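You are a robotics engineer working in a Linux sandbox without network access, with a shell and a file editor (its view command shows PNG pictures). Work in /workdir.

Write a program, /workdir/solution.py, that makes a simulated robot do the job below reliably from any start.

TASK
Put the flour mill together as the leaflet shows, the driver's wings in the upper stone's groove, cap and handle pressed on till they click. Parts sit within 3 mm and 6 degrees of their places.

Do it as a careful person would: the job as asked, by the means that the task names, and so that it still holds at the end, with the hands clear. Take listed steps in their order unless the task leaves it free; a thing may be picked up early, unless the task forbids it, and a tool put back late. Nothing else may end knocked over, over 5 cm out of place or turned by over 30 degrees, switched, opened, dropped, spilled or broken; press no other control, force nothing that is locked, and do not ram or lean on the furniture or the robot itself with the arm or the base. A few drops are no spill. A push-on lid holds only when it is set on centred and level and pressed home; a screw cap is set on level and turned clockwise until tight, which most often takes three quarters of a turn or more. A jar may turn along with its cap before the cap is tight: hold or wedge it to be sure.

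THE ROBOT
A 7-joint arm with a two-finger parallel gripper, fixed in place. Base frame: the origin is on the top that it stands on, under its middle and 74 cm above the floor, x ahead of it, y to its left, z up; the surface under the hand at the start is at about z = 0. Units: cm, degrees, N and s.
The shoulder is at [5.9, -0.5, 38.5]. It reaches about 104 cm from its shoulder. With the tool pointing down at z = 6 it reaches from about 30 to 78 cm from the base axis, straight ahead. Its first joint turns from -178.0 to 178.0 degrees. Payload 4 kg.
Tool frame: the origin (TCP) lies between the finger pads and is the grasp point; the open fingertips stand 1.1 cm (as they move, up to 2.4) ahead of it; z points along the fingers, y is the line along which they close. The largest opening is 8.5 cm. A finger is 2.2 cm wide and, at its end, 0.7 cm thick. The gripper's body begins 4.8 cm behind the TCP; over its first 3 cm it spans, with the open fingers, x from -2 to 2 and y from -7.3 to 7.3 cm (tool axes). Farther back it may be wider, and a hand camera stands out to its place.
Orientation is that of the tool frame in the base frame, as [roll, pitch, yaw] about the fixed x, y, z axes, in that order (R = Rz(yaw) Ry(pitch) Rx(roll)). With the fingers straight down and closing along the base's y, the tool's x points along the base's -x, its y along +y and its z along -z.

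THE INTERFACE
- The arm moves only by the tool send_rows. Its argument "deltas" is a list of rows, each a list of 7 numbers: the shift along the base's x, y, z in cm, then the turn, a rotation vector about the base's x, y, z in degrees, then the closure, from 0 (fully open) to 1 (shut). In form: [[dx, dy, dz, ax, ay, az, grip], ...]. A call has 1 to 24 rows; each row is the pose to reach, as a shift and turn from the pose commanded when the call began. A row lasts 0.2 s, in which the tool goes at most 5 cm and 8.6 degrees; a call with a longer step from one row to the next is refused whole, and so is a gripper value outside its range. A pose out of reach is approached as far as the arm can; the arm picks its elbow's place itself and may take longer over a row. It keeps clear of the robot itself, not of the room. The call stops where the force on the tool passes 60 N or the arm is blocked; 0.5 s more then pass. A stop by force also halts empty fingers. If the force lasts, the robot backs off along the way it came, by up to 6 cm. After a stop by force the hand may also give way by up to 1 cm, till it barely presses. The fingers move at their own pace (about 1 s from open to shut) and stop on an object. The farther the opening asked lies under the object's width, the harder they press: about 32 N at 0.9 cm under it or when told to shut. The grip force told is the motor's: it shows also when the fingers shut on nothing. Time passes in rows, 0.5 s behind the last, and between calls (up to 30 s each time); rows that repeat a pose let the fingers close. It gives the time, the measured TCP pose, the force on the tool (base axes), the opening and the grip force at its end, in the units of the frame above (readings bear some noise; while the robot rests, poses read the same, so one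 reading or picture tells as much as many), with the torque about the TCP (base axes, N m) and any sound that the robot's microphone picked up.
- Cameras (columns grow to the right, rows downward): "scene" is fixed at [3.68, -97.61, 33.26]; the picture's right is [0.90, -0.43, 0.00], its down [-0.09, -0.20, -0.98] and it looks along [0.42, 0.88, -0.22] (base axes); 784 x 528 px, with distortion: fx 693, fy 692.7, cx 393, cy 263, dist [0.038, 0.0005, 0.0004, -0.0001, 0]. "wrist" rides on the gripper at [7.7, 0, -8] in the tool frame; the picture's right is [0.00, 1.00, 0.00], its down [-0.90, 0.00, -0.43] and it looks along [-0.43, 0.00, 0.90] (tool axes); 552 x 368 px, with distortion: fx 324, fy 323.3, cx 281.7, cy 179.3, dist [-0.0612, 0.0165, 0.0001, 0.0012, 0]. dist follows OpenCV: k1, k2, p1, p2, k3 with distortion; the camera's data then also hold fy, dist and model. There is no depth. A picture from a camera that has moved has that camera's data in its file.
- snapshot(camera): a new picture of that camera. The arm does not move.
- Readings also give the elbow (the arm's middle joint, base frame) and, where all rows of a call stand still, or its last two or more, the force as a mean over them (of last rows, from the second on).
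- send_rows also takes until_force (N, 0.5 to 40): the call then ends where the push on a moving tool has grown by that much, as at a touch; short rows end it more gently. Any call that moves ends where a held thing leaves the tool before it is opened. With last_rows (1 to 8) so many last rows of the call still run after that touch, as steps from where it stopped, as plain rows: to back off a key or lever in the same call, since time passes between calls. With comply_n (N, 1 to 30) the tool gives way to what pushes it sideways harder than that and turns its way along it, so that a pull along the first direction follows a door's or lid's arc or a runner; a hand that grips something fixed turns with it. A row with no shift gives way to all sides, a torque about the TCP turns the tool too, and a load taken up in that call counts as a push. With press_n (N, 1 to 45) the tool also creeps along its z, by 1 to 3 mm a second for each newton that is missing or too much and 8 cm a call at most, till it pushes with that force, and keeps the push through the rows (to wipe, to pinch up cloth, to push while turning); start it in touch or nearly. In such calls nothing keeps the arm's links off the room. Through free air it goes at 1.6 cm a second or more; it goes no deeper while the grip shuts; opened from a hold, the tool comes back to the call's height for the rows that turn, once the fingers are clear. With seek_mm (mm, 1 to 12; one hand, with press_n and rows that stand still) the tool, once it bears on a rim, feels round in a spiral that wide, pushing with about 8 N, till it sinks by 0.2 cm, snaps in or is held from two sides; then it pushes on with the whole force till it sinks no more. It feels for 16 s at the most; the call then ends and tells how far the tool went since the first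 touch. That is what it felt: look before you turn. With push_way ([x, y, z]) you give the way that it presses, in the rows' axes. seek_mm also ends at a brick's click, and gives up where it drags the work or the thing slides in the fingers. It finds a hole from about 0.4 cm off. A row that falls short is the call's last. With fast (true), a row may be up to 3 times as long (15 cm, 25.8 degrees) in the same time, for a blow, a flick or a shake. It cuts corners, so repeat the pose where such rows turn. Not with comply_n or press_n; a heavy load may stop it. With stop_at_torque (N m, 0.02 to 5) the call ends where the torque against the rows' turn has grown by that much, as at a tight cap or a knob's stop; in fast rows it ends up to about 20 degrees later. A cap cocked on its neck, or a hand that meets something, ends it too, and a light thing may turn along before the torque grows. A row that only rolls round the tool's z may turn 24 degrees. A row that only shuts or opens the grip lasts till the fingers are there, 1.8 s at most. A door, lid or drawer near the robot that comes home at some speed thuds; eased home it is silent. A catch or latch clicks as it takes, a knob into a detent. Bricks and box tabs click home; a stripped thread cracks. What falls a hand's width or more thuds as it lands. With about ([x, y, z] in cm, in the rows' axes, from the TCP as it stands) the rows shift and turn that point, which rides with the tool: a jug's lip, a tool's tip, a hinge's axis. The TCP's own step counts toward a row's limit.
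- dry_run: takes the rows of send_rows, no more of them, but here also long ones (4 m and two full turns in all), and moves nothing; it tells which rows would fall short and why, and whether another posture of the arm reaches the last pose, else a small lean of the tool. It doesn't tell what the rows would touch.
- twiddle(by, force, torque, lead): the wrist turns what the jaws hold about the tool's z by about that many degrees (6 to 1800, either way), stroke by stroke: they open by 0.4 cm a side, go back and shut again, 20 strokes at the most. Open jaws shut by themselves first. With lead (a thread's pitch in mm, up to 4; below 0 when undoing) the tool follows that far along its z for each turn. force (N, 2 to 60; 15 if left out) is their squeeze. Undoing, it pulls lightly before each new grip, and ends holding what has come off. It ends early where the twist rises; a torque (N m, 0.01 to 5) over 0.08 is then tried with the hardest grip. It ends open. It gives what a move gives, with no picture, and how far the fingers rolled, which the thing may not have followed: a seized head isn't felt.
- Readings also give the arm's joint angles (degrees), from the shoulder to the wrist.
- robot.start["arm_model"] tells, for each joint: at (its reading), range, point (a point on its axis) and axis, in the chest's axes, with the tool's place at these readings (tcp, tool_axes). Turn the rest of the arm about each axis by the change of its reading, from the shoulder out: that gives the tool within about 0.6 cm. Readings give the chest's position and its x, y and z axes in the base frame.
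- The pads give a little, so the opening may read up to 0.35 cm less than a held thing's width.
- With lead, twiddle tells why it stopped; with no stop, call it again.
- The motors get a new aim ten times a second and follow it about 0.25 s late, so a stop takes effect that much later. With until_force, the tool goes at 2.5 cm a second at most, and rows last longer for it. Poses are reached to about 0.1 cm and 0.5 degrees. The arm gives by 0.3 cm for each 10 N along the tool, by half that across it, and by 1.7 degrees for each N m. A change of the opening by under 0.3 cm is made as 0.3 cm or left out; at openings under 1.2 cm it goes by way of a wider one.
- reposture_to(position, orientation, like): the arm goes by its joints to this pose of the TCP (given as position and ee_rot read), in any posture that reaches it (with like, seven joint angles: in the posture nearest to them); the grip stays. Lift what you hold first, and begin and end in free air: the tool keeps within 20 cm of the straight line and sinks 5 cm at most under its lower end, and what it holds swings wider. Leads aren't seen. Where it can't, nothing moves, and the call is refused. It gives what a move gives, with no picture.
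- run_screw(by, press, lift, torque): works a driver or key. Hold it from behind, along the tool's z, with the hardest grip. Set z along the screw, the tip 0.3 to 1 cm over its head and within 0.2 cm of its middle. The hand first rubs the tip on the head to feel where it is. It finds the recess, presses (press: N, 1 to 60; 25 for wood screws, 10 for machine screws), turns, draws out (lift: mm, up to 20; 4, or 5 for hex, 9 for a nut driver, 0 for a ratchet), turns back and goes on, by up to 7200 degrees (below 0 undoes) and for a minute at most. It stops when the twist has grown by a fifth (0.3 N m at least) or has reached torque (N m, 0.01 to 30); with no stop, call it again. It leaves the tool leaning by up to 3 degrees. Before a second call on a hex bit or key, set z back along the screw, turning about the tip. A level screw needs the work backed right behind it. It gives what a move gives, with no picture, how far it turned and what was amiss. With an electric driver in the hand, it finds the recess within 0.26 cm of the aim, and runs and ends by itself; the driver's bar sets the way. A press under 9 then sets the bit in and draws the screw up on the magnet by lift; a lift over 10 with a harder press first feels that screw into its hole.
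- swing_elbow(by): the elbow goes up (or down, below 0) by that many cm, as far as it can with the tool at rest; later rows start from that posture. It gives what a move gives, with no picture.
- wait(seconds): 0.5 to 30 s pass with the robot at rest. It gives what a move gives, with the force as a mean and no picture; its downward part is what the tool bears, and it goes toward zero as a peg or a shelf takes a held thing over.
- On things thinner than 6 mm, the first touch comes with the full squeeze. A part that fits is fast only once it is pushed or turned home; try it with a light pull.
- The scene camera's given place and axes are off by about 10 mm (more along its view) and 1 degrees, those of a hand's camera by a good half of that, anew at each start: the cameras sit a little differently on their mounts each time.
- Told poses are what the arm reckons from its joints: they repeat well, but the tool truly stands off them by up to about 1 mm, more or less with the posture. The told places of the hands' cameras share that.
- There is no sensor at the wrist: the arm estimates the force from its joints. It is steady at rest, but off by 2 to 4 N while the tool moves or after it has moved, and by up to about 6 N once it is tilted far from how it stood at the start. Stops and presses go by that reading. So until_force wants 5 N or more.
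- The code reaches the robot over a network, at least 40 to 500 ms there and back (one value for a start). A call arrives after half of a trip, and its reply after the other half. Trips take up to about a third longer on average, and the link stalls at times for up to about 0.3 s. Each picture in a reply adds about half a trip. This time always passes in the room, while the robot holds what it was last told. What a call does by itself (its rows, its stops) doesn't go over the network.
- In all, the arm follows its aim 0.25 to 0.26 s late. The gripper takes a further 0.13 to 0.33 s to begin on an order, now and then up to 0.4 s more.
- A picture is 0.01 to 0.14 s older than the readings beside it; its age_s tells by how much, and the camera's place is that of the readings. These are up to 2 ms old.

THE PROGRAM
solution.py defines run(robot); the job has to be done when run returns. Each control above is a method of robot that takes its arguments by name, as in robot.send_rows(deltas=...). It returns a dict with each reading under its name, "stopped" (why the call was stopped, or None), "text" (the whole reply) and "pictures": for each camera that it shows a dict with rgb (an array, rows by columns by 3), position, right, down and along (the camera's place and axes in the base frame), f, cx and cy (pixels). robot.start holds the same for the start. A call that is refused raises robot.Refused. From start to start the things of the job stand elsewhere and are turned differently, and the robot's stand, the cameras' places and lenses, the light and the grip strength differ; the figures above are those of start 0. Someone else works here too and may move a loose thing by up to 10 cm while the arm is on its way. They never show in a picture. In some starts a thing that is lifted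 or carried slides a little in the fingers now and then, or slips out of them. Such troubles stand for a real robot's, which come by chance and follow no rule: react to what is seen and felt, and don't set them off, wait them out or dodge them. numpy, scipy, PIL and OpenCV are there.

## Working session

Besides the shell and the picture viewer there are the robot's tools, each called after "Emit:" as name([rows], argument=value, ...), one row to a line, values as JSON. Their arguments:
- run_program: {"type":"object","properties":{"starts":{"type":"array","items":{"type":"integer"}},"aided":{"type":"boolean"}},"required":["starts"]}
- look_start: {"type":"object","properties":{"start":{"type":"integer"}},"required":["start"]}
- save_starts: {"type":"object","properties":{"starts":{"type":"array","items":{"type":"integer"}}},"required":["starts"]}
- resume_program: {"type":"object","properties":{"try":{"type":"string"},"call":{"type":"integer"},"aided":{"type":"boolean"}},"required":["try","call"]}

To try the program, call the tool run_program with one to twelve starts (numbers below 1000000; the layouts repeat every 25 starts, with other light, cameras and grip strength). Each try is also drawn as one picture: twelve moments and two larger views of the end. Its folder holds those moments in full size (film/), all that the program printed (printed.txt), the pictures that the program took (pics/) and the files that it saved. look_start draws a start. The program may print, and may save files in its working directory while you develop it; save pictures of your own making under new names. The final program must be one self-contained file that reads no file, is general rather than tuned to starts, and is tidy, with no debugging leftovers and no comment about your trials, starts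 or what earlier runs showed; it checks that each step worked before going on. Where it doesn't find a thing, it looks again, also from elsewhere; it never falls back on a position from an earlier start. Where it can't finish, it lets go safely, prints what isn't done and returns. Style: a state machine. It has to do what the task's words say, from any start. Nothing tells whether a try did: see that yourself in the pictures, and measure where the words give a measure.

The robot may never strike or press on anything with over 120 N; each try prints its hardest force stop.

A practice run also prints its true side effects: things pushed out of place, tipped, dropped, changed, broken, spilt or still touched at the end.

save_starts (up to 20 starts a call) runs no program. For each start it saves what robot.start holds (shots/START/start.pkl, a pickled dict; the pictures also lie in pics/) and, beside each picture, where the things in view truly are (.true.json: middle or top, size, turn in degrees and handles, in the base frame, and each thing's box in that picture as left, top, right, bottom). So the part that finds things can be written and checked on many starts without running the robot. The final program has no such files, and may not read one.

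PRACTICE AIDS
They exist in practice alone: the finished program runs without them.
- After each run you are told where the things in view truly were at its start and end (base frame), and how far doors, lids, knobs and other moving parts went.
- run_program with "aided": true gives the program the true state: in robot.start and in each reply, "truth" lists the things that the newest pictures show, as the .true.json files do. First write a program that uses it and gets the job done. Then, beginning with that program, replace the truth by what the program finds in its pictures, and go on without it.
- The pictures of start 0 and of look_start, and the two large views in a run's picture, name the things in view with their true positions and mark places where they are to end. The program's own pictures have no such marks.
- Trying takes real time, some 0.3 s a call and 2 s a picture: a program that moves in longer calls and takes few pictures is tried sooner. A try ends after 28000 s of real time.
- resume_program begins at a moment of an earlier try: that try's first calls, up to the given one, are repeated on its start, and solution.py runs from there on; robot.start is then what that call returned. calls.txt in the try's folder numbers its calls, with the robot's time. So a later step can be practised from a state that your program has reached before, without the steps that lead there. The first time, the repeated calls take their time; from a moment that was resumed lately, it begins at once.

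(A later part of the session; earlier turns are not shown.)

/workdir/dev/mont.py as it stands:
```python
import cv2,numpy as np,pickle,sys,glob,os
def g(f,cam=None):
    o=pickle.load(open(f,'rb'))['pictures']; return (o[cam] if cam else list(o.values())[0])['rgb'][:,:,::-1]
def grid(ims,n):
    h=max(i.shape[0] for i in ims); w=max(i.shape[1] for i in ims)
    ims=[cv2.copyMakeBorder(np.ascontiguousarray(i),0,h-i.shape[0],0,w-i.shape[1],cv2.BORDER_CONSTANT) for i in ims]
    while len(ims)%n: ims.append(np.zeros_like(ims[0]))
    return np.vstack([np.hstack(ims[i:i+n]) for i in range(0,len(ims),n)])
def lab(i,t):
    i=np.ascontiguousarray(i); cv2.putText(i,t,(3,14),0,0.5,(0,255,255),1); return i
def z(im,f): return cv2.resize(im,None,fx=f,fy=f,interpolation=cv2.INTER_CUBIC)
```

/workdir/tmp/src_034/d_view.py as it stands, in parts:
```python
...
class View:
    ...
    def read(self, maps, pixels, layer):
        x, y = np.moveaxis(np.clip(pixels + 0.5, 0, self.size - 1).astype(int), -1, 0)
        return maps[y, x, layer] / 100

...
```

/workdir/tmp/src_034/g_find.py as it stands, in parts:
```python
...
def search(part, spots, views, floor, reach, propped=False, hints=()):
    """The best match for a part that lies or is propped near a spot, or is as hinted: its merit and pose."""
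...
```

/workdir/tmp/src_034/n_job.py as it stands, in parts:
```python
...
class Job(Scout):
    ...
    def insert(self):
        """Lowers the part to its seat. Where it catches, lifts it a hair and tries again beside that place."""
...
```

```bash
cd /workdir && awk '/== pick hoop/{c++} c>=1' runs/036_start18/log.txt | grep -v '\[time' | sed 's/  */ /g' | cut -c1-200 | head -75; awk '/== pick runner/{c++} c>=1' runs/036_start39/log.txt | grep -v '\[time' | sed 's/  */ /g' | cut -c1-200 | head -28
```

```text
== pick hoop
go [-20.05 68.21 11.6 29.96 1.6 -86.94] over 11.6 1
 [327] 15x[-0.07,-0.56,-1.25,20.45,0.57,-53.33,0.0] p=[70.31,-21.78,15.42] F=[-0.4,-0.2,1.7] w=8.51 q=[-29,58,-15,63,6,50,78] 
 [328] 15x[-0.08,-0.56,-1.25,19.07,8.5,-53.17,0.0] p=[70.23,-22.29,14.15] F=[-0.5,0.8,1.7] w=8.51 q=[-29,62,-8,56,-11,58,36] 
 [329] 15x[-0.08,-0.56,-1.25,17.74,16.32,-51.76,0.0] p=[70.1,-22.86,12.95] F=[-0.8,0.1,0.9] w=8.51 q=[-30,68,0,46,-25,69,-12] 
 [330] 15x[-0.09,-0.56,-1.25,16.5,23.85,-49.16,0.0] p=[70.07,-23.42,11.63] F=[-0.5,-0.7,1.9] w=8.51 q=[-31,76,6,33,-35,82,-65] 
 [331] 3x[0.0,0.0,0.0,0.0,0.0,0.0,0.68] p=[70.07,-23.42,11.64] F=[-0.7,-0.6,1.8] w=2.74 q=[-31,76,6,33,-35,82,-65] ['mean force: [-0.66,-0.6,1.71]']
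 [332] wait seconds=0.5 p=[70.07,-23.42,11.64] F=[-0.7,-0.6,1.8] w=2.74 q=[-31,76,6,33,-35,82,-65] ['mean force: [-0.67,-0.59,1.72]']
 [333] snap
before pick [0.42] [-0.02 0.02 0.01 0.06 -0.04 -0. ]
 [334] 3x[-0.05,0.01,-2.01,0.15,0.06,-0.06,0.68] until_force=12 p=[69.98,-23.39,9.57] F=[-1.5,-0.6,1.1] w=2.74 q=[-31,78,6,33,-35,81,-64] 
 [335] 10x[0.0,-0.0,-3.0,0.0,0.0,0.0,0.68] until_force=9 p=[70.03,-23.43,6.58] F=[-1.9,0.5,2.7] w=2.74 q=[-31,80,6,32,-35,79,-64] 
 [336] 3x[0.0,0.0,0.0,0.0,0.0,0.0,1.0] p=[70.01,-23.43,6.6] F=[-2.2,0.0,3.1] w=0.78 q=[-31,80,6,32,-35,79,-64] ['mean force: [-2.04,0.25,2.83]']
gripped 0.78 0.74 [-0.06 -0.02 0.02]
 [337] 6x[-0.0,0.0,3.5,0.0,0.0,0.0,1.0] p=[70.0,-23.36,10.1] F=[-0.7,0.0,0.9] w=0.78 q=[-31,77,6,33,-35,81,-65] 
== carry hoop
go [ 6.64 43.78 28.45 21.09 21.32 -44.66] over 14.61 5
 [338] 3x[0.0,0.0,4.5,-0.0,0.0,-0.0,1.0] p=[69.99,-23.42,14.64] F=[0.1,0.4,1.2] w=0.78 q=[-31,74,6,33,-34,84,-67] 
 [339] 14x[-11.4,20.48,0.0,-1.98,-0.05,43.71,1.0] p=[58.61,-2.91,14.69] F=[-1.9,0.2,0.4] w=0.78 q=[-15,58,0,68,-22,75,-38] 
 [340] 5x[0.0,0.0,9.0,0.0,0.0,0.0,1.0] p=[58.58,-2.94,23.68] F=[-0.3,1.1,0.3] w=0.78 q=[-15,52,1,64,-21,84,-42] 
 [341] 14x[-9.16,7.96,4.84,1.5,1.1,25.26,1.0] p=[49.45,4.98,28.51] F=[0.1,0.1,0.9] w=0.78 q=[-7,42,-4,76,-14,88,-31] 
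== align hoop
 [342] wait seconds=0.5 p=[49.46,4.98,28.48] F=[-0.1,0.0,0.5] w=0.78 q=[-7,42,-4,76,-14,88,-31] ['mean force: [-0.03,0.03,0.55]']
 [343] snap
held 0.24 [ 0.02 0.01 -0.29 -0.16 0.14 -0.06] at [52.64 9.49 25.31] yaw 141.9 tilt 0.3 ERR [ 0.54 -0.31 -0.29] y0.0 t-5 ***
 [344] 4x[-0.01,0.01,-1.72,0.19,-0.16,0.07,1.0] p=[49.45,5.02,26.72] F=[-0.8,0.5,0.2] w=0.78 q=[-7,43,-4,77,-14,85,-30] 
 [345] wait seconds=0.5 p=[49.44,5.02,26.69] F=[-0.9,0.6,0.3] w=0.78 q=[-7,43,-4,77,-14,85,-30] ['mean force: [-0.8,0.55,0.25]']
 [346] snap
held 0.3 [ 0.01 0.02 0. -0.12 0.09 -0.07] at [52.64 9.55 23.53] yaw 141.8 tilt 0.4 ERR [ 0.54 -0.25 -0.27] y0.0 t-5 ***
guide [0.16] [-0.04 -0.07 -0. -0. -0. 0.07] at [53.6 10.24 3.5 ] yaw 127.0 tilt 0.0 ERR [ 0.2 0.04 -0. ] y0.0 t0
 [347] 2x[-0.05,-0.1,-0.59,0.23,-0.18,0.18,1.0] until_force=7.0 p=[49.42,4.89,26.13] F=[-0.5,0.2,1.3] w=0.78 q=[-7,43,-4,78,-14,84,-30] 
== insert hoop
 [348] 24x[0.0,0.05,-3.36,0.0,0.0,-0.09,1.0] until_force=7.0 p=[49.37,4.94,22.74] F=[0.1,0.1,0.5] w=0.78 q=[-7,46,-4,80,-14,80,-28] 
 [349] 24x[0.0,0.05,-3.36,0.0,0.0,-0.09,1.0] until_force=7.0 p=[49.34,5.06,19.41] F=[-0.4,1.2,0.5] w=0.78 q=[-7,49,-3,81,-14,76,-27] 
 [350] 24x[0.0,0.0,-3.36,0.0,0.0,0.0,1.0] until_force=7.0 p=[49.35,5.06,16.52] F=[-0.7,1.0,2.1] w=0.78 q=[-7,51,-3,82,-15,72,-26] stopped in row 24: the force on the tool changed by as much as was ask
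 descend False 4.5 [0. 0. 0. 0. 0. 0.] [-0.7 1. 2.1] 0
== release hoop
 [351] 3x[0.0,0.0,0.0,0.0,0.0,0.0,0.76] p=[49.34,5.07,16.52] F=[-0.8,1.1,2.8] w=2.07 q=[-7,51,-3,82,-15,72,-26] ['mean force: [-0.77,1.06,2.69]']
 [352] 18x[-0.0,-0.0,14.4,0.0,0.0,0.0,0.76] p=[49.39,5.09,31.0] F=[0.5,-0.6,1.3] w=2.07 q=[-7,40,-3,75,-15,90,-31] 
 [353] 3x[0.0,0.0,0.0,0.0,0.0,0.0,0.0] p=[49.4,5.07,30.94] F=[0.5,-0.7,1.3] w=8.51 q=[-7,40,-3,75,-15,90,-31] ['mean force: [0.59,-0.62,1.38]']
== rock hoop
go [ 14.43 45.72 18.95 -19.85 -15.21 -52.58] over 18.95 1
 [354] 17x[0.86,6.34,-11.96,-34.18,-43.08,-0.31,0.0] p=[50.23,11.35,18.97] F=[-2.0,0.6,1.1] w=8.51 q=[48,34,26,117,22,23,-86] 
 [355] 8x[0.0,0.0,-2.4,0.0,0.0,0.0,0.0] until_force=36 p=[50.24,11.37,16.6] F=[-2.1,1.2,0.1] w=8.51 q=[48,38,26,118,22,19,-87] 
 rock 3.54 [-2.1 1.2 0.1]
 [356] 4x[0.0,0.0,2.5,0.0,0.0,0.0,0.0] p=[50.23,11.38,19.1] F=[-2.5,0.5,0.5] w=8.51 q=[48,34,26,117,22,23,-85] 
go [ 8.98 49.55 18.96 18.32 17. -47.11] over 18.96 1
 [357] 14x[4.67,-3.67,-0.1,30.88,39.33,0.01,0.0] p=[54.88,7.68,18.96] F=[-1.0,0.7,2.4] w=8.51 q=[-6,52,-10,72,-8,76,-36] 
 [358] 12x[0.0,-0.0,-3.35,-0.0,-0.0,0.0,0.0] until_force=36 p=[54.96,7.54,16.12] F=[-1.9,-1.5,8.5] w=8.55 q=[-6,55,-10,73,-8,73,-36] 
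 rock 3.06 [-1.9 -1.5 8.5]
 [359] 4x[0.0,0.0,2.5,0.0,0.0,0.0,0.0] p=[54.87,7.71,18.19] F=[-1.5,0.3,1.6] w=8.51 q=[-6,53,-10,72,-8,74,-36] 
go [ 14.43 45.72 18. -19.85 -15.21 -52.58] over 18.0 1
 [360] 14x[-4.67,3.67,-0.1,-30.88,-39.33,-0.01,0.0] p=[50.24,11.4,18.09] F=[-2.5,2.2,1.1] w=8.51 q=[49,36,27,117,21,21,-85] 
 [361] 10x[0.0,0.0,-2.88,0.0,0.0,0.0,0.0] until_force=36 p=[50.37,11.46,15.36] F=[-2.1,0.7,5.5] w=8.58 q=[49,40,28,118,21,16,-87] 
 rock 2.3 [-2.1 0.7 5.5]
 [362] 4x[0.0,0.0,2.5,0.0,0.0,0.0,0.0] p=[50.27,11.38,17.71] F=[-2.2,1.7,0.7] w=8.51 q=[49,36,27,117,21,20,-85] 
go [ 8.98 49.55 17.52 18.32 17. -47.11] over 17.52 1
 [363] 14x[4.67,-3.67,-0.1,30.88,39.33,0.01,0.0] p=[54.94,7.71,17.56] F=[-1.1,0.4,1.1] w=8.51 q=[-6,54,-11,72,-7,74,-37] 
 [364] 11x[0.0,-0.0,-3.16,-0.0,-0.0,0.0,0.0] until_force=36 p=[55.15,7.44,15.87] F=[-3.5,-3.3,29.4] w=8.66 q=[-6,56,-11,72,-7,73,-37] 
 rock 2.81 [-3.5 -3.3 29.4]
 [365] 4x[0.0,0.0,2.5,0.0,0.0,0.0,0.0] p=[54.9,7.75,16.92] F=[-0.4,1.5,1.4] w=8.51 q=[-6,54,-11,73,-7,73,-37] 
go [ 14.43 45.72 17.27 -19.85 -15.21 -52.58] over 19.86 3
 [366] 2x[0.0,0.0,3.0,0.0,-0.0,0.0,0.0] p=[54.95,7.71,19.98] F=[-2.3,0.8,2.2] w=8.51 q=[-6,52,-11,72,-8,76,-37] 
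 [367] 14x[-4.67,3.67,0.0,-30.88,-39.33,-0.01,0.0] p=[50.21,11.4,19.95] F=[-0.8,1.2,0.4] w=8.51 q=[45,32,22,116,27,25,-90] 
 [368] 1x[0.0,0.0,-2.59,0.0,0.0,0.0,0.0] p=[50.26,11.41,17.28] F=[-3.4,1.5,0.7] w=8.51 q=[46,36,23,117,28,21,-91] 
 [369] 11x[0.0,0.0,-3.11,0.0,0.0,0.0,0.0] until_force=36 p=[50.54,11.73,14.92] F=[-0.3,3.5,12.6] w=8.7 q=[47,40,25,118,28,14,-93] 
 rock 1.86 [-0.3 3.5 12.6]
 [370] 4x[0.0,0.0,2.5,0.0,0.0,0.0,0.0] p=[50.27,11.43,16.71] F=[-1.9,1.0,1.0] w=8.51 q=[46,37,23,117,27,20,-91] 
go [ 8.98 49.55 17.27 18.32 17. -47.11] over 19.66 3
 [371] 2x[0.0,0.0,3.0,-0.0,-0.0,0.0,0.0] p=[50.19,11.38,19.72] F=[-1.4,1.5,0.9] w=8.51 q=[45,33,22,116,26,25,-89] 
 [372] 14x[4.67,-3.67,0.0,30.88,39.33,0.01,0.0] p=[54.89,7.69,19.71] F=[-0.5,-0.3,2.4] w=8.51 q=[-7,52,-12,72,-7,76,-38] 
 [373] 1x[0.0,0.0,-2.39,0.0,0.0,0.0,0.0] p=[54.98,7.69,17.32] F=[-1.5,0.4,2.9] w=8.51 q=[-7,54,-12,72,-6,74,-37] 
 [374] 12x[0.0,-0.0,-3.55,-0.0,-0.0,0.0,0.0] until_force=36 p=[55.15,7.53,14.03] F=[2.1,-1.2,5.7] w=8.55 q=[-7,57,-12,73,-6,70,-36] 
 rock 0.97 [ 2.1 -1.2 5.7]
 [375] 4x[0.0,0.0,2.5,0.0,0.0,0.0,0.0] p=[54.87,7.76,16.3] F=[0.0,-0.3,1.8] w=8.51 q=[-6,55,-12,73,-7,72,-37] 
== pick runner stone
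go [ -7.13 86.16 9.91 -5.32 -29.53 -10.21] over 9.91 1
 [139] 12x[3.22,1.77,-1.05,-25.53,5.24,41.48,0.0] p=[88.34,-12.73,10.91] F=[-0.7,1.5,-0.9] w=8.51 q=[-5,71,10,46,-10,34,-54] 
 [140] 12x[3.18,1.94,-1.05,-25.16,6.77,41.48,0.0] p=[91.52,-10.73,9.93] F=[-3.1,1.3,-1.1] w=8.51 q=[-4,78,5,31,3,42,-15] 
 [141] 3x[0.0,0.0,0.0,0.0,0.0,0.0,0.35] p=[91.5,-10.78,9.92] F=[-2.6,1.7,-1.5] w=5.5 q=[-4,78,5,30,3,42,-15] ['mean force: [-2.65,1.51,-1.46]']
 [142] wait seconds=0.5 p=[91.5,-10.78,9.92] F=[-2.8,1.4,-1.4] w=5.5 q=[-4,78,5,30,3,42,-15] ['mean force: [-2.66,1.55,-1.44]']
 [143] snap
before pick [0.33] [-0.01 -0.03 0.01 -0.01 -0. 0.05]
 [144] 2x[0.0,-0.0,-1.99,-0.03,0.02,0.08,0.35] until_force=12 p=[91.49,-10.8,7.86] F=[-1.2,0.3,0.9] w=5.5 q=[-4,80,5,30,3,41,-16] 
 [145] 10x[0.0,0.0,-3.0,0.0,0.0,0.0,0.35] until_force=9 p=[91.49,-10.79,4.86] F=[-0.5,1.0,1.2] w=5.5 q=[-4,83,5,29,3,39,-16] 
 [146] 3x[0.0,0.0,0.0,0.0,0.0,0.0,1.0] p=[91.52,-10.75,4.96] F=[1.2,1.7,0.5] w=3.39 q=[-4,83,5,29,3,39,-16] ['mean force: [0.01,1.62,1.06]']
gripped 3.39 3.53 [-0.06 -0.01 0.01]
 [147] 24x[-0.07,0.01,2.82,0.0,0.0,0.0,1.0] p=[91.49,-10.78,7.72] F=[-2.1,0.5,-4.9] w=3.2 q=[-4,80,5,30,3,40,-16] 
 [148] 24x[-0.07,0.01,2.82,0.0,0.0,0.0,1.0] p=[91.34,-10.75,10.5] F=[-0.6,1.4,-4.9] w=3.2 q=[-4,77,5,32,3,42,-15] 
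 [149] 3x[-0.01,0.0,0.35,0.0,0.0,0.0,1.0] p=[91.37,-10.75,10.84] F=[-0.2,1.4,-4.7] w=3.2 q=[-4,77,5,32,3,42,-15] 
== carry runner stone
go [ 9.23 51.13 15.61 -23.56 -18.57 -51.78] over 10.92 5
 [150] 13x[-17.95,12.56,0.0,0.78,1.8,-13.48,1.0] p=[73.45,1.84,10.84] F=[-1.2,0.7,-3.5] w=3.2 q=[22,58,22,83,2,20,-45] 
 [151] 2x[0.0,0.0,3.0,-0.0,0.0,-0.0,1.0] p=[73.45,1.78,13.86] F=[-0.2,1.0,-5.7] w=3.2 q=[22,55,22,83,2,23,-44] 
 [152] 10x[-16.91,6.33,1.7,-1.13,-1.58,-11.78,1.0] p=[56.52,8.24,15.63] F=[-1.5,0.3,-4.8] w=3.2 q=[52,47,40,110,-2,18,-66] 
 [153] swing_elbow by=3.8 p=[56.52,8.17,15.57] F=[-0.3,0.5,-4.4] w=3.2 q=[40,43,22,110,36,22,-101] 
== align runner stone
 [154] wait seconds=0.5 p=[56.52,8.17,15.57] F=[-0.3,0.5,-4.3] w=3.2 q=[40,43,22,110,36,22,-101] ['mean force: [-0.45,0.5,-4.24]']
 [155] snap
held 0.23 [-0.03 -0.06 -1.54 -0.05 0.57 -5.54] at [54.56 5.59 11.25] yaw -48.3 tilt 0.7 ERR [ 0.16 -0.11 -0.85] y-1.3 t-9 ***
 [156] 3x[-0.09,-0.04,-0.44,0.01,-0.61,5.63,1.0] p=[56.4,8.1,15.15] F=[-1.2,1.7,-3.7] w=3.2 q=[42,43,26,113,40,15,-101] 
 [157] wait seconds=0.5 p=[56.42,8.11,15.15] F=[-1.2,2.0,-3.5] w=3.2 q=[42,43,25,113,40,15,-101] ['mean force: [-1.28,1.91,-3.6]']
 [158] snap
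```

```bash
cd /workdir && ls runs/036_start18/o03[4-9]*.jpg runs/036_start18/o04[0-4]*.jpg | head -20; python - <<'E'
import sys; sys.path.insert(0,'dev')
import cv2,glob
from mont import grid
fs=sorted(glob.glob('runs/036_start18/o034[36]_held*'))+sorted(glob.glob('runs/036_start39/o015[58]_held*'))+sorted(glob.glob('runs/036_start18/o04*check*'))[:4]
print(fs)
cv2.imwrite('tmp/m.png',grid([cv2.imread(f) for f in fs],4))
E
```

```text
runs/036_start18/o0343_held_0.jpg
runs/036_start18/o0346_guide_0.jpg
runs/036_start18/o0346_held_0.jpg
runs/036_start18/o0441_check_0.jpg
runs/036_start18/o0441_check_1.jpg
runs/036_start18/o0441_check_2.jpg
['runs/036_start18/o0343_held_0.jpg', 'runs/036_start18/o0346_held_0.jpg', 'runs/036_start39/o0155_held_0.jpg', 'runs/036_start39/o0158_held_0.jpg', 'runs/036_start18/o0441_check_0.jpg', 'runs/036_start18/o0441_check_1.jpg', 'runs/036_start18/o0441_check_2.jpg', 'runs/036_start18/o0486_check_0.jpg']
```

View /workdir/tmp/m.png

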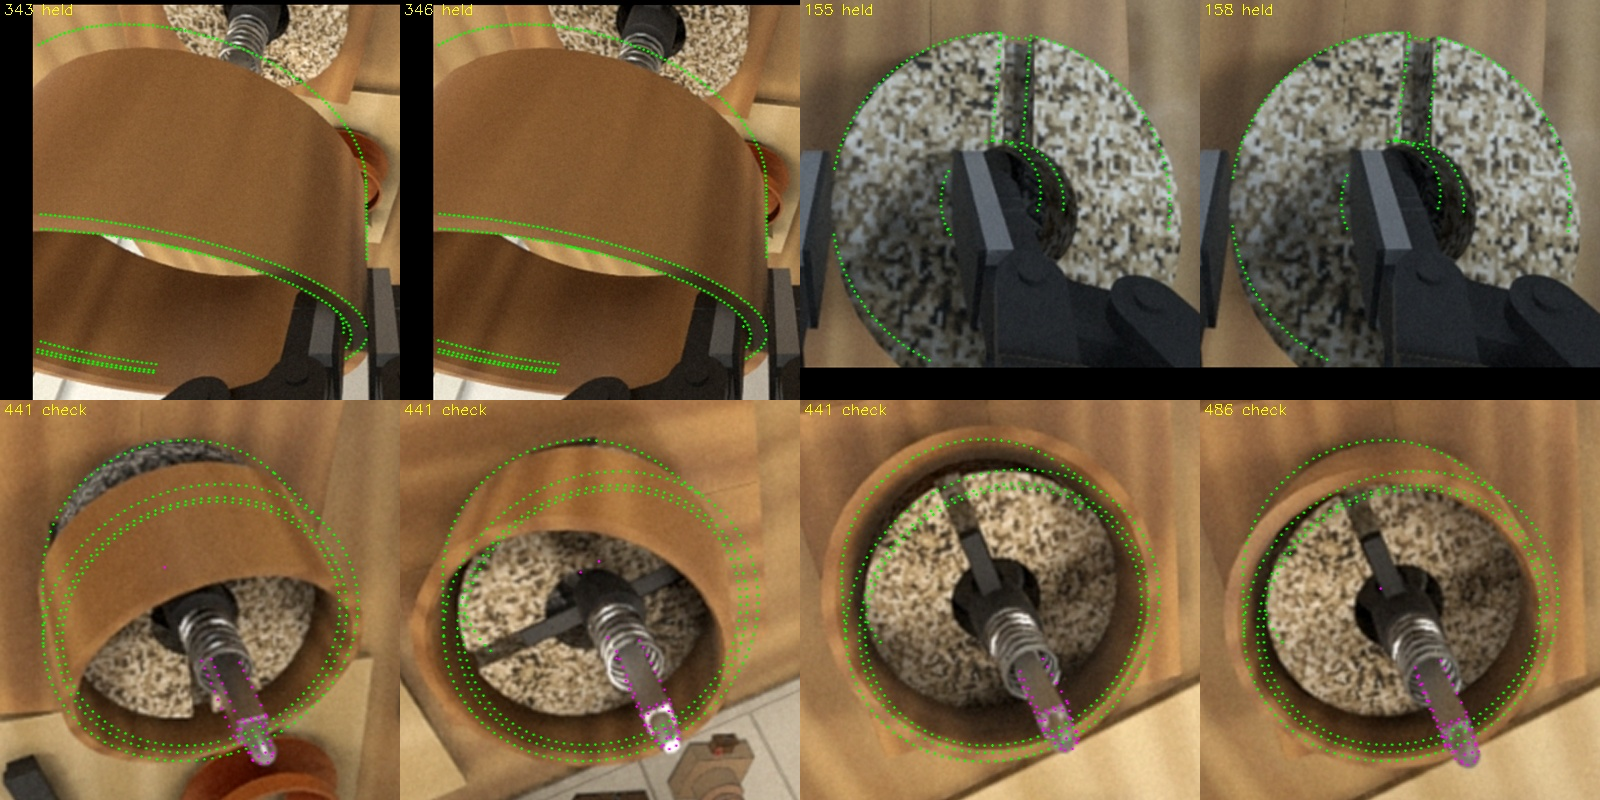

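```bash
cd /workdir && cat src/e_fit.py; cat > dev/t50.py <<'E'
import re,glob,numpy as np
from collections import defaultdict
R=defaultdict(list)
for d in sorted(glob.glob('runs/02[89]_*')+glob.glob('runs/03[126]_*')):
    try: L=open(d+'/log.txt').read().split('\n')
    except: continue
    for i,l in enumerate(L):
        if l.startswith('== align'):
            name=l[9:]; hs=[]
            for j in range(i+1,len(L)):
                if L[j].startswith('=='): break
                if L[j].startswith('held') and 'ERR' in L[j]: hs.append((L[j-1].split(']')[0].strip(' ['),L[j]))
            if hs:
                nums=lambda s:np.array([float(x) for x in s.split()])
                m=re.search(r'held (\S+) \[(.*?)\].*tilt (\S+) ERR \[(.*?)\] y(\S+) t(\S+)',hs[-1][1]); m0=re.search(r'held (\S+) \[(.*?)\]',hs[0][1])
                R[name].append((d[5:],hs[0][0],float(m[1]),nums(m0[2]),nums(m[4]),float(m[5]),float(m[6])))
for n,rs in R.items():
    print('##',n,len(rs),'median like',np.median([r[2] for r in rs]))
    for r in rs:
        moved=np.linalg.norm(r[3][:3])>0.3 or np.linalg.norm(r[3][3:5])>2.5
        bad=np.linalg.norm(r[4])>0.38 or abs(r[6])>2.5
        if moved or bad: print('  ',r[0],r[1],r[2],'moved',r[3].round(1),'err',r[4],r[5],r[6],'BAD'*bad)
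E
python dev/t50.py
```

```text
def leeway(shifts, turns, axes=np.eye(3)):
    """The weight of a belief that a pose is right to within these spreads along and about the axes."""
    frame = np.kron(np.eye(2), axes[:3, :3])
    return frame @ np.diag(np.r_[shifts * np.ones(3), turns * np.ones(3)] ** -2.0) @ frame.T


def evidence(shape, at, view, spread):
    """The edge points of a shape in a view: places, normals, pulls and weights."""
    points, ways, _, _ = outline(shape, at, view)
    if len(points) < 4:
        return None
    pixels, normals = across(view, points, ways)
    speckle = max(5, round(0.35 * view.scale(points[0]))) if shape.stuff[0] in (GRANITE, SANDSTONE, COIL) else 2
    pull, trust = pulls(view, pixels, normals, spread, speckle)
    return points, normals, pull, trust / (1 + (pull / spread) ** 2) / (spread * (1 + len(points) / 25))


def fit(shape, at, views, belief, spreads=(4, 3, 3, 2, 2, 1.5, 1.5, 1, 1), about=None, expected=None):
    """Draws a pose onto the edges in the views. Gives it, and the weight that the views gave it."""
    about = shape.middle if about is None else about
    expected = at if expected is None else expected
    for spread in spreads:
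        centre = apply(at, about)
        seen, push = np.zeros((6, 6)), belief @ change(at @ pose(about), expected @ pose(about))
        for view in views:
            found = evidence(shape, at, view, spread)
            if found:
                points, normals, pull, weight = found
                rows = slopes(view, points, normals, centre)
                seen += rows.T @ (rows * weight[:, None])
                push += rows.T @ (weight * pull * 1.3)
        at = nudged(at, np.linalg.solve(belief + seen, push), centre)
    return at, seen


def calibrate(things, views, mount, spreads):
    """Fits the camera's place on the hand together with upright things that it saw from several sides."""
    poses, first = [at for _, at in things], mount
    on_hand, standing = leeway(1.5, 1.5), leeway((5, 5, 0.02), (0.1, 0.1, 10))
    for spread in spreads:
        weights = block_diag(on_hand, *[standing] * len(poses))
        push = weights @ np.concatenate([change(mount, first)]
                                        + [change(now, at) for now, (_, at) in zip(poses, things)])
        for view in views:
            view.mounted(mount)
            for k, (shape, _) in enumerate(things):
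                found = evidence(shape, poses[k], view, spread)
                if found:
                    points, normals, pull, weight = found
                    rows = np.zeros((len(points), len(push)))
                    rows[:, :6] = -slopes(view, points, normals, view.eye) @ np.kron(np.eye(2), view.tool[:3, :3])
                    rows[:, 6 * k + 6:6 * k + 12] = slopes(view, points, normals, poses[k][:3, 3])
                    weights += rows.T @ (rows * weight[:, None])
                    push += rows.T @ (weight * pull * 1.3)
        steps = np.linalg.solve(weights, push).reshape(-1, 6)
        mount = nudged(mount, steps[0])
        poses = [nudged(at, step) for at, step in zip(poses, steps[1:])]
    return mount, poses
## bed stone 48 median like 0.56
   028_start8 98 0.61 moved [-0.   0.1 -0.4  0.4 -0.7 -0. ] err [0.06 0.09 0.27] 0.0 -0.0 Traceback (most recent call last):
  File "/workdir/dev/t50.py", line 22, in <module>
    if moved or bad: print('  ',r[0],r[1],r[2],'moved',r[3].round(1),'err',r[4],r[5],r[6],'BAD'*bad)
                                                                                          ~~~~~^~~~
TypeError: can't multiply sequence by non-int of type 'numpy.bool'
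```

```bash
cd /workdir && sed -i "s/'BAD'\*bad/'BAD'*int(bad)/" dev/t50.py && python dev/t50.py | sed 's/  */ /g; s/\[ /[/g; s/ \]/]/g'
```

```text
## bed stone 48 median like 0.56
 028_start8 98 0.61 moved [-0. 0.1 -0.4 0.4 -0.7 -0.] err [0.06 0.09 0.27] 0.0 -0.0 
 029_start1 104 0.56 moved [0.1 -0.3 -0. -0.2 -0.4 -0.] err [0.17 -0.21 0.27] 0.0 0.0 BAD
 029_start3 106 0.55 moved [-0. 0.1 0. -0.3 0.3 -0.] err [0.03 0.19 -0.43] 0.0 -1.0 BAD
 029_start3 180 0.54 moved [-0. -0. -0. -0. 0.1 -0.] err [0.08 0.17 -0.44] 0.0 0.0 BAD
 029_start3 255 0.59 moved [-0. -0. -0. -0.1 -0. -0.] err [-0.04 0.03 -0.42] 0.0 0.0 BAD
 029_start3 299 0.57 moved [-0. 0. 0.1 -0.4 0.3 0.] err [0. 0.17 -0.5] 0.0 0.0 BAD
 029_start3 376 0.58 moved [-0. -0. -0. -0. 0.1 0.] err [-0.06 0.01 -0.4] 0.0 -1.0 BAD
 029_start3 421 0.58 moved [-0.2 0. 0.1 -0.3 0. -0.] err [-0.13 0.12 -0.47] 0.0 0.0 BAD
 029_start3 497 0.52 moved [-0. 0. -0. -0.1 -0.1 -0.] err [0.04 -0.15 -0.38] 0.0 -1.0 BAD
 029_start3 540 0.57 moved [-0.1 0. 0. -0.6 0.2 -0.] err [-0.03 0.1 -0.41] 0.0 0.0 BAD
 036_start50 115 0.53 moved [-0.1 -0. -0.4 0.1 0.4 0.] err [0.13 0.03 0.15] 0.0 -0.0 
## runner stone 39 median like 0.46
 029_start1 150 0.46 moved [-0. -0.1 0. 0.2 0.1 0.6] err [0.11 -0.23 0.33] -1.1 -1.0 BAD
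 029_start9 140 0.47 moved [-0.1 -0. -0.6 -0.3 0.4 -5.8] err [0.05 -0.02 -0.09] -2.0 -4.0 BAD
 031_start1 181 0.47 moved [0. 0. -0.4 -1.2 0.5 -1.6] err [0.12 -0.06 0.07] -0.6 0.0 
 031_start12 151 0.26 moved [-0.1 0. -0. -0.3 -0.7 1.2] err [-0.31 0.14 0.55] -2.4 -5.0 BAD
 031_start3 158 0.38 moved [-0.1 -0. -0.1 -0.4 0.3 2.] err [-0.12 0.06 -0.06] 1.4 -3.0 BAD
 031_start6 149 0.37 moved [0.2 -0.2 -0. 0. -0.1 -5.9] err [0.07 0.12 -0.11] -4.2 -7.0 BAD
 031_start7 229 0.35 moved [0. -0.1 -0.2 0.1 0.4 0.4] err [-0.08 0.08 0.18] -1.8 -5.0 BAD
 031_start8 149 0.27 moved [-0.1 0. -0. 0.1 0.1 1.5] err [-0.43 0.47 0.5] -5.2 -9.0 BAD
 031_start9 148 0.5 moved [-0.1 -0.1 -0.6 0.1 1.3 -5.6] err [0.06 -0.03 -0.12] -1.8 -3.0 BAD
 036_start24 155 0.47 moved [-0.4 -0.1 -0.8 -0.3 0.5 5.5] err [-0.08 0.03 -0.21] 3.6 -6.0 BAD
 036_start32 161 0.21 moved [0.1 -0.1 0. -0.5 -0.2 -1.8] err [-0.25 0.22 0.74] -6.4 -7.0 BAD
 036_start39 155 0.31 moved [-0. -0.1 -1.5 -0. 0.6 -5.5] err [0.1 -0.13 -0.91] -3.1 -9.0 BAD
 036_start39 169 0.26 moved [-0. 0. -0. -0. 0.2 0.6] err [-0.03 -0.01 -0.9] -3.8 -8.0 BAD
 036_start39 180 0.25 moved [-0. 0. -0. -0.1 0.2 0.7] err [-0.04 -0. -0.92] -3.6 -9.0 BAD
 036_start58 157 0.29 moved [0. -0. -0.5 0. -0.4 -0.2] err [-0.57 0.43 0.15] -6.1 -8.0 BAD
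## spindle 44 median like 0.375
 028_start1 181 0.36 moved [0. 0. -0. 0.1 -0. -3.] err [0.01 -0. 0.41] -4.0 0.0 BAD
 029_start9 207 0.39 moved [0. -0. -0. -0.1 -0. 5.] err [0.05 0.01 1.5] -2.3 0.0 BAD
 029_start9 288 0.42 moved [-0. -0. 0. -0. -0.1 0.] err [0.09 -0.04 1.59] 2.8 -2.0 BAD
 036_start19 225 0.35 moved [0. -0. -2.4 -0.1 0. -6.] err [0.05 0.01 -2.37] -6.5 0.0 BAD
 036_start19 239 0.31 moved [-0. -0. -0. 0. 0. 4.] err [0.13 0.01 -2.41] -3.0 0.0 BAD
 036_start24 233 0.39 moved [-0. 0. -1.4 0. 0.1 1.] err [-0.02 0.11 -1.37] 1.0 0.0 BAD
 036_start24 246 0.37 moved [0. 0. 0. 0. -0.1 -1.] err [-0. 0.19 -1.36] -0.1 -1.0 BAD
 036_start24 261 0.43 moved [0. -0. 0. -0.1 -0. 2.] err [0.1 -0.01 -1.32] 1.2 -1.0 BAD
## driver 35 median like 0.58
 028_start1 225 0.49 moved [-0.1 -0. 0. 0.5 -0.1 0.] err [-0.06 -0.1 0.37] -0.2 1.0 BAD
 029_start1 237 0.48 moved [-0. -0.1 0. -0.2 -0.4 -0.1] err [0.09 -0.27 0.39] -0.9 0.0 BAD
## spring 33 median like 0.46
 028_start1 271 0.41 moved [-0.3 -0. -0.2 0.1 -0. -0.] err [-0.25 -0.09 -0.18] 0.0 0.0 
 028_start5 279 0.53 moved [-0.1 0. 0.1 -0.2 0.6 0.1] err [-0.24 0.36 0.07] 0.0 -1.0 BAD
 029_start4 318 0.55 moved [-0. 0. 0. -0. -0.2 0.] err [0.47 0.42 -0.33] 0.0 -0.0 BAD
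 031_start12 331 0.42 moved [0.1 -0.2 0.1 -0.5 -0.2 -0.] err [0.06 -0.41 -0.17] 0.0 1.0 BAD
## hoop 31 median like 0.46
 028_start1 316 0.32 moved [0. 0. -0.1 -1. -0.1 -0.] err [-0.13 -0.51 0.24] 0.0 -1.0 BAD
 029_start1 328 0.5 moved [-0.3 0. -0. 0.7 -0.6 0.] err [0.14 -0.26 0.32] 0.0 -1.0 BAD
 029_start4 368 0.31 moved [-0. 0. -0.1 -0.6 0.8 -0.] err [0.12 0.48 0.] 0.0 -3.0 BAD
 031_start2 340 0.46 moved [0. 0. -1.5 -0.4 -1.6 -0.] err [-0.05 -0.1 0.01] 0.0 -1.0 
 031_start3 404 0.47 moved [0.3 -0.1 -0.1 -0.8 0.9 -0.] err [0.13 0. -0.] 0.0 -1.0 
 031_start6 395 0.27 moved [-0. -0.1 0.1 -0.3 0.3 -0.] err [0.06 0.45 0.21] 0.0 -6.0 BAD
 031_start9 408 0.52 moved [0.3 -0.2 0. -1.1 0.9 -0.] err [0.17 0.01 0.15] 0.0 0.0 
 036_start18 343 0.3 moved [0. 0. -0.3 -0.2 0.1 -0.1] err [0.54 -0.25 -0.27] 0.0 -5.0 BAD
 036_start32 379 0.39 moved [-0. -0. -0.1 -0.2 1.5 -0.] err [0.06 0.41 0.09] 0.0 -1.0 BAD
## hopper 30 median like 0.55
 028_start1 419 0.57 moved [0.2 0.1 0. -0.2 -0. -0.1] err [0. -0.12 0.37] 0.0 0.0 BAD
 028_start5 415 0.55 moved [0.2 -0.2 -0.2 1.6 -1.9 -0.] err [-0.03 0.11 0.21] 0.0 -0.0 
 029_start1 444 0.57 moved [-0.1 0. 0.1 -0.8 1.2 -0.1] err [-0.03 -0.18 0.38] 0.0 -0.0 BAD
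## bar 30 median like 0.58
 028_start1 464 0.55 moved [-0. -0. -0. -0.4 1.1 -0.1] err [0.08 -0.11 0.36] 0.3 -2.0 BAD
 029_start1 488 0.53 moved [0. -0.1 0. -0.6 1.1 -0.1] err [0.2 -0.14 0.42] -0.9 -3.0 BAD
 031_start8 508 0.6 moved [-0.1 -0. -0.3 0.1 -0. -0.2] err [0.01 0.04 0.03] 0.1 0.0 
## crank 40 median like 0.57
 028_start2 536 0.52 moved [-0. 0.1 0.1 -7.4 6.6 0.1] err [-0.02 0.06 0.27] -0.1 -1.0 
 029_start9 978 0.53 moved [0.1 -0. 0. -1.5 -2.7 -1.4] err [0.34 0.01 -0.29] -1.2 -2.0 BAD
 031_start0 539 0.58 moved [0. 0. -0. -3.1 3.6 -0.1] err [-0.1 -0.07 -0.05] -0.3 0.0 
 031_start1 881 0.56 moved [0. 0.1 0.1 3.8 -0.2 -0.8] err [0.08 -0.2 0.08] -1.0 -0.0 
 031_start5 542 0.52 moved [-0. -0.1 0. 0.2 -0.1 -0.2] err [-0.09 0.05 -0.19] -0.1 -4.0 BAD
 031_start9 585 0.51 moved [0.1 -0. 0.1 -3.5 -6.5 -0.5] err [0.27 0.15 -0.3] -1.6 -5.0 BAD
 036_start1 539 0.23 moved [0.1 0. 0.1 10.7 -0. -10.4] err [-0.91 -0.02 -1.01] -14.7 0.0 BAD
 036_start13 531 0.59 moved [0. 0. -0. -2.4 1.4 -0.3] err [-0.03 -0.02 -0.04] 0.1 -1.0 
 036_start39 667 0.51 moved [0. -0. 0. -1.8 -2. -0.3] err [-0.11 0.06 -0.15] 0.5 -2.0 
 036_start48 562 0.54 moved [-0.1 -0.1 -0. 0.2 -0.4 -0.1] err [0.05 0.01 -0.07] -0.3 -4.0 BAD
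## cap 31 median like 0.58
 028_start2 576 0.58 moved [-0.1 -0.1 0. -0.4 0. -0.] err [-0.41 -0.11 -0.72] 0.0 0.0 BAD
 028_start2 660 0.54 moved [0. 0.2 0.2 -0.7 0.4 0.] err [0.12 0.3 0.24] 0.0 -1.0 BAD
 028_start5 569 0.65 moved [-0. 0.1 -0.4 -0.1 0.2 0.] err [-0.02 0.25 0.04] 0.0 1.0 
 029_start11 551 0.62 moved [-0.3 -0.2 -0.7 -0.3 0.1 0.] err [-0.28 -0.19 -0.68] 0.0 -0.0 BAD
 029_start4 736 0.49 moved [0.1 0.2 0.3 0.8 -0.3 0.] err [0.15 0.37 0.16] 0.0 -0.0 BAD
 029_start9 1023 0.68 moved [-0.1 0.4 -0.5 0.1 0.1 -0.] err [-0. 0.36 -0.31] 0.0 0.0 BAD
 036_start16 579 0.62 moved [0. -0. -0.1 0.6 -0.1 0.] err [-0.05 -0.09 -0.37] 0.0 1.0 BAD
 036_start44 584 0.52 moved [0. -0. -0.1 -0.2 -0.1 -0.] err [-0.13 0. -0.14] 0.0 -3.0 BAD
## handle 36 median like 0.51
 028_start5 620 0.51 moved [0.2 -0.1 0. 0. -0.7 -0.1] err [-0.19 0.16 0.12] 0.0 -9.0 BAD
 029_start9 1098 0.55 moved [0.2 -0.1 0.2 0.8 -0.7 0.] err [0.42 -0.21 0.2] 0.0 0.0 BAD
 036_start13 632 0.7 moved [-0. 0.1 -0.1 -12. 0. 0.] err [-0.07 0.03 -0.27] 0.0 -13.0 BAD
## drawer 30 median like 0.565
 031_start6 771 0.58 moved [0.1 -0. -0.2 2.8 -2.9 -0.5] err [0.03 -0.01 0.06] -0.9 0.0 
 036_start32 894 0.45 moved [0. 0. -0.1 -3.1 0.1 0.3] err [0. 0.11 0.03] 0.3 0.0 
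 036_start50 799 0.56 moved [-0. 0.2 0. -3.7 -3.3 0.1] err [0.14 -0.02 0.01] 0.0 0.0 
```

```bash
cd /workdir && cat dev/lib.py; sed -n 60,232p src/d_view.py
```

```text
import glob,pickle,os,sys,json,time
for _f in sorted(glob.glob('/workdir/src/[a-m]_*.py')): exec(compile(open(_f).read(),_f,'exec'))
exec(open('/workdir/dev/rec.py').read()); VERBOSE=True
from mont import grid,lab,z as zoom
NOM=pose([7.68,0.01,-8.1],turn(y=-25.5)[:3,:3]@np.array([[0,-1,0],[1,0,0],[0,0,1.]]))
def tool_of(r): return pose(r['position'],Rotation.from_euler('xyz',r['ee_rot'],degrees=True).as_matrix())
def campose(c): return pose(c['position'],np.c_[c['right'],c['down'],c['along']])
TN={'housing':'flour mill housing','bed stone':'bed stone','runner stone':'runner stone','hoop':'wooden hoop','hopper':'hopper','driver':'winged driver','bar':'bearing bar','crank':'mill crank','cap':'spindle cap','handle':'crank handle','spring':'short spring','spindle':'spindle','drawer':'flour drawer','leaflet':'flour mill leaflet','board1':'hopper board','board2':'millstone board'}
SURVEY=[0,1,2,3,4,6,7,8,9,11]
def load(run):
    out=[];T={}
    for f in sorted(glob.glob(f'/workdir/runs/{run}/s0*.pkl')):
        d=pickle.load(open(f,'rb')); d['file']=os.path.basename(f)[:-4]; out.append(d)
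        for t in d.get('truth') or []: T[t['name']]=t
    return out,T
SHAPES={k:p.shape for k,p in PARTS.items()}
HAND=hand_shape(8.52)
def mkviews(D,mount):
    vs=[]
    for d in D:
        c=d['pictures']['wrist']; v=View(c,campose(c)@inverse(NOM),mount,None); v.hand=(hand_shape(d['grip_width']),v.tool); v.screens=[v.hand]; v.tag=d['tag']; v.name=d['file']; vs.append(v)
    t=table_colour(vs[:3])
    for v in vs: v.table=t
    return vs
        self.from_base = inverse(self.camera)
        self.eye = self.camera[:3, 3]

    def taken_from(self, tool):
        """The same picture as if the hand had stood elsewhere, which is true of what it holds."""
        twin = copy.copy(self)
        twin.edges, twin.materials, twin.tool = self.edges, self.materials, tool
        twin.mounted(inverse(self.tool) @ self.camera)
        twin.screens = [(self.hand[0], tool)]
        return twin

    @cached_property
    def materials(self):
        """For each pixel and material, from 0 to 100: how like it the pixel looks."""
        features = cv2.split((colours(self.rgb) - self.table).astype(np.float32))
        out = np.zeros(self.rgb.shape[:2] + (PAPER + 1,), np.int8)
        for stuff, ranges in LOOKS.items():
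            like = 100.0
            for value, (low, high), soft in zip(features, ranges, SOFTNESS):
                like = like * np.clip(np.minimum(value - low, high - value) / soft + 0.5, 0, 1)
            out[..., stuff] = cv2.GaussianBlur(like, (0, 0), 0.8)
        return out

    @cached_property
    def edges(self):
        """For each pixel and bearing, from 0 to 100: how plainly an edge runs by it, across that bearing."""
        tones = cv2.GaussianBlur(self.tones, (0, 0), 0.9)
        gain = np.sqrt(140 / (tones[..., 0] + 20))
        right, down = (cv2.Sobel(tones, cv2.CV_32F, *way, scale=1 / 8) for way in ((1, 0), (0, 1)))
        busy = cv2.GaussianBlur(np.sqrt((right ** 2 + down ** 2).sum(2)) * gain, (0, 0), 5)
        out = np.zeros(self.rgb.shape[:2] + (BEARINGS,), np.int8)
        x, y = np.meshgrid(np.arange(-5, 6), np.arange(-5, 6))
        for k in range(BEARINGS):
            c, s = math.cos(k * math.pi / BEARINGS), math.sin(k * math.pi / BEARINGS)
            stroke = np.exp(-(x * c + y * s) ** 2 / 0.5 - (y * c - x * s) ** 2 / 12)
            over, along = (np.sqrt((cv2.filter2D(slope, -1, stroke / stroke.sum()) ** 2).sum(2))
                           for slope in (right * c + down * s, down * c - right * s))
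            strength = np.maximum(over - along, 0) * gain
            out[..., k] = 100 * strength ** 2 / (strength ** 2 + (1.5 + 0.6 * busy) ** 2)
        return out

    @cached_property
    def lines(self):
        """The rays through the two ends of each long, straight edge."""
        layers = np.clip([self.tones[..., 0], 1.5 * self.tones[..., 1] + 40], 0, 255).astype(np.uint8)
        found = [cv2.createLineSegmentDetector().detect(layer)[0] for layer in layers]
        ends = np.vstack([np.zeros((0, 1, 4))] + [each for each in found if each is not None]).reshape(-1, 2, 2)
        flat = (ends[np.linalg.norm(ends[:, 1] - ends[:, 0], axis=1) > 22] - self.centre) / self.focal
        flat /= 1 + self.lens[0] * (flat ** 2).sum(2, keepdims=True)
        return unit(np.dstack([flat, np.ones(flat.shape[:2])])) @ self.camera[:3, :3].T

    def read(self, maps, pixels, layer):
        x, y = np.moveaxis(np.clip(pixels + 0.5, 0, self.size - 1).astype(int), -1, 0)
        return maps[y, x, layer] / 100

    def pixels(self, points):
        p = apply(self.from_base, points)
        depth = np.maximum(p[..., 2], 0.5)
        x, y = np.clip(p[..., 0] / depth, -1.5, 1.5), np.clip(p[..., 1] / depth, -1.5, 1.5)
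        k1, k2, p1, p2, k3 = self.lens
        rr = x * x + y * y
        gain = 1 + rr * (k1 + rr * (k2 + rr * k3))
        bent = np.stack([x * gain + 2 * p1 * x * y + p2 * (rr + 2 * x * x),
                         y * gain + p1 * (rr + 2 * y * y) + 2 * p2 * x * y], -1)
        return bent * self.focal + self.centre

    def scale(self, point):
        """Pixels to the centimetre at a point."""
        return self.focal[0] / np.linalg.norm(self.eye - point)

    def framed(self, pixels, margin=3):
        return ((pixels > margin) & (pixels < self.size - 1 - margin)).all(-1)

    def open_to(self, points):
        """Which points are in the picture and not behind the fingers or other known things."""
        seen = self.framed(self.pixels(points))
        for shape, at in self.screens:
            local = inverse(at)
            seen[seen] = ~hidden(shape, apply(local, self.eye), apply(local, points[seen]))
        return seen


def hidden(shape, eye, points, slack=0.06):
    """Which points lie behind the shape, seen from the eye."""
    out = np.zeros(len(points), bool)
    rays = points - eye
    reach = np.linalg.norm(rays, axis=1)
    rays = rays / reach[:, None]
    near = np.linalg.norm(np.cross(rays, shape.middle - eye), axis=1) < shape.radius
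    if not near.any():
        return out
    height = shape.normals @ eye - shape.offsets
    front = (height > 1e-6) & (shape.areas > 1e-9)
    quads = shape.corners[shape.faces[front]] - eye
    rays32 = rays[near].astype(np.float32)
    hit = rays32 @ -shape.normals[front].T.astype(np.float32) * (reach[near, None] - slack) > height[front]
    for k in range(4):
        wall = unit(np.cross(quads[:, k], quads[:, (k + 1) % 4]))
        hit &= rays32 @ wall.T.astype(np.float32) <= -1e-6 * np.abs(wall).sum(1)
    out[near] = hit.any(1)
    return out


def sample(image, pixels):
    flat = np.ascontiguousarray(pixels, np.float32).reshape(len(pixels), -1, 2)
    taken = cv2.remap(image, flat, None, cv2.INTER_LINEAR, borderMode=cv2.BORDER_REPLICATE)
    return taken.reshape(pixels.shape[:-1] + image.shape[2:])


def outline(shape, at, view, spacing=3.0):
    """Points on the edges that the view should show: places, directions, faces, and which are on a contour."""
    eye = apply(inverse(at), view.eye)
    facing = (shape.normals @ eye > shape.offsets)[shape.sides]
    shown = np.flatnonzero((facing[:, 0] != facing[:, 1]) | (shape.sharp & facing.any(1)))
    ends = shape.corners[shape.edges[shown]]
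    pixels = view.pixels(apply(at, ends))
    lengths = np.minimum(np.linalg.norm(pixels[:, 1] - pixels[:, 0], axis=1), 600) + 1e-9
    total = np.cumsum(lengths)
    along = np.arange(spacing / 2, total[-1], spacing)
    edge = np.searchsorted(total, along)
    share = 1 - (total[edge] - along) / lengths[edge]
    ways = ends[edge, 1] - ends[edge, 0]
    points = ends[edge, 0] + ways * share[:, None]
    keep = view.open_to(apply(at, points))
    keep[keep] = ~hidden(shape, eye, points[keep])
    edge = shown[edge[keep]]
    face = shape.sides[edge, (shape.areas[shape.sides[edge]] * facing[edge]).argmax(1)]
    return apply(at, points[keep]), unit(ways[keep]) @ at[:3, :3].T, face, ~facing[edge].all(1)


def across(view, points, ways):
    """The pixels of edge points and the picture's directions across the edges there."""
    pixels = view.pixels(points)
    along = unit(view.pixels(points + 0.05 * ways) - pixels)
    return pixels, np.c_[along[:, 1], -along[:, 0]]


def bearings(normals):
    return np.round(np.arctan2(normals[:, 1], normals[:, 0]) * BEARINGS / math.pi).astype(int) % BEARINGS


def contrast(view, pixels, normals, reach, blend):
    """How sharply the picture changes at steps of half a pixel across each edge point."""
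    steps = np.arange(-reach - 1, reach + 1.01, 0.5)
    sideways = np.arange(-blend, blend + 0.01, 1.0)
    tangents = np.c_[-normals[:, 1], normals[:, 0]]
    grid = (pixels[:, None, None] + steps[:, None, None] * normals[:, None, None]
            + sideways[:, None] * tangents[:, None, None])
    tones = sample(view.tones, grid).mean(2)
    slope = (tones[:, 4:] - tones[:, :-4] + tones[:, 3:-1] - tones[:, 1:-3]) / 3
    level = (tones[:, 4:, 0] + tones[:, :-4, 0]) / 2
    return steps[2:-2], np.linalg.norm(slope, axis=2) * np.sqrt(140 / (level + 20))


def pulls(view, pixels, normals, spread, blend):
    """For each edge point, the way to the picture's likeliest edge near it, and the trust in that."""
    steps, strength = contrast(view, pixels, normals, math.ceil(2.5 * spread) + 1, blend)
    left, here, right = strength[:, :-2], strength[:, 1:-1], strength[:, 2:]
    peak = (here >= left) & (here > right)
    places = steps[1:-1] + 0.25 * (left - right) / np.minimum(left + right - 2 * here, -1e-6) * peak
    odds = peak * here ** 3 / (here ** 2.5 + 5.0 ** 2.5) * np.exp(-0.5 * (places / spread) ** 2)
    total = odds.sum(1) + 1e-9
    mean = (odds * places).sum(1) / total
    scatter = (odds * (places - mean[:, None]) ** 2).sum(1) / total
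    return mean, total / (total + 1.0) / (1 + 4 * scatter / spread ** 2)


def slopes(view, points, normals, about):
    """How each edge point moves across its edge for a step of its body (cm and degrees)."""
    local = apply(view.from_base, points)
    scaled = normals * view.focal
    push = np.c_[scaled, -(scaled * local[:, :2]).sum(1) / local[:, 2]] / local[:, 2:] @ view.camera[:3, :3].T
    return np.c_[push, np.radians(np.cross(points - about, push))]
```

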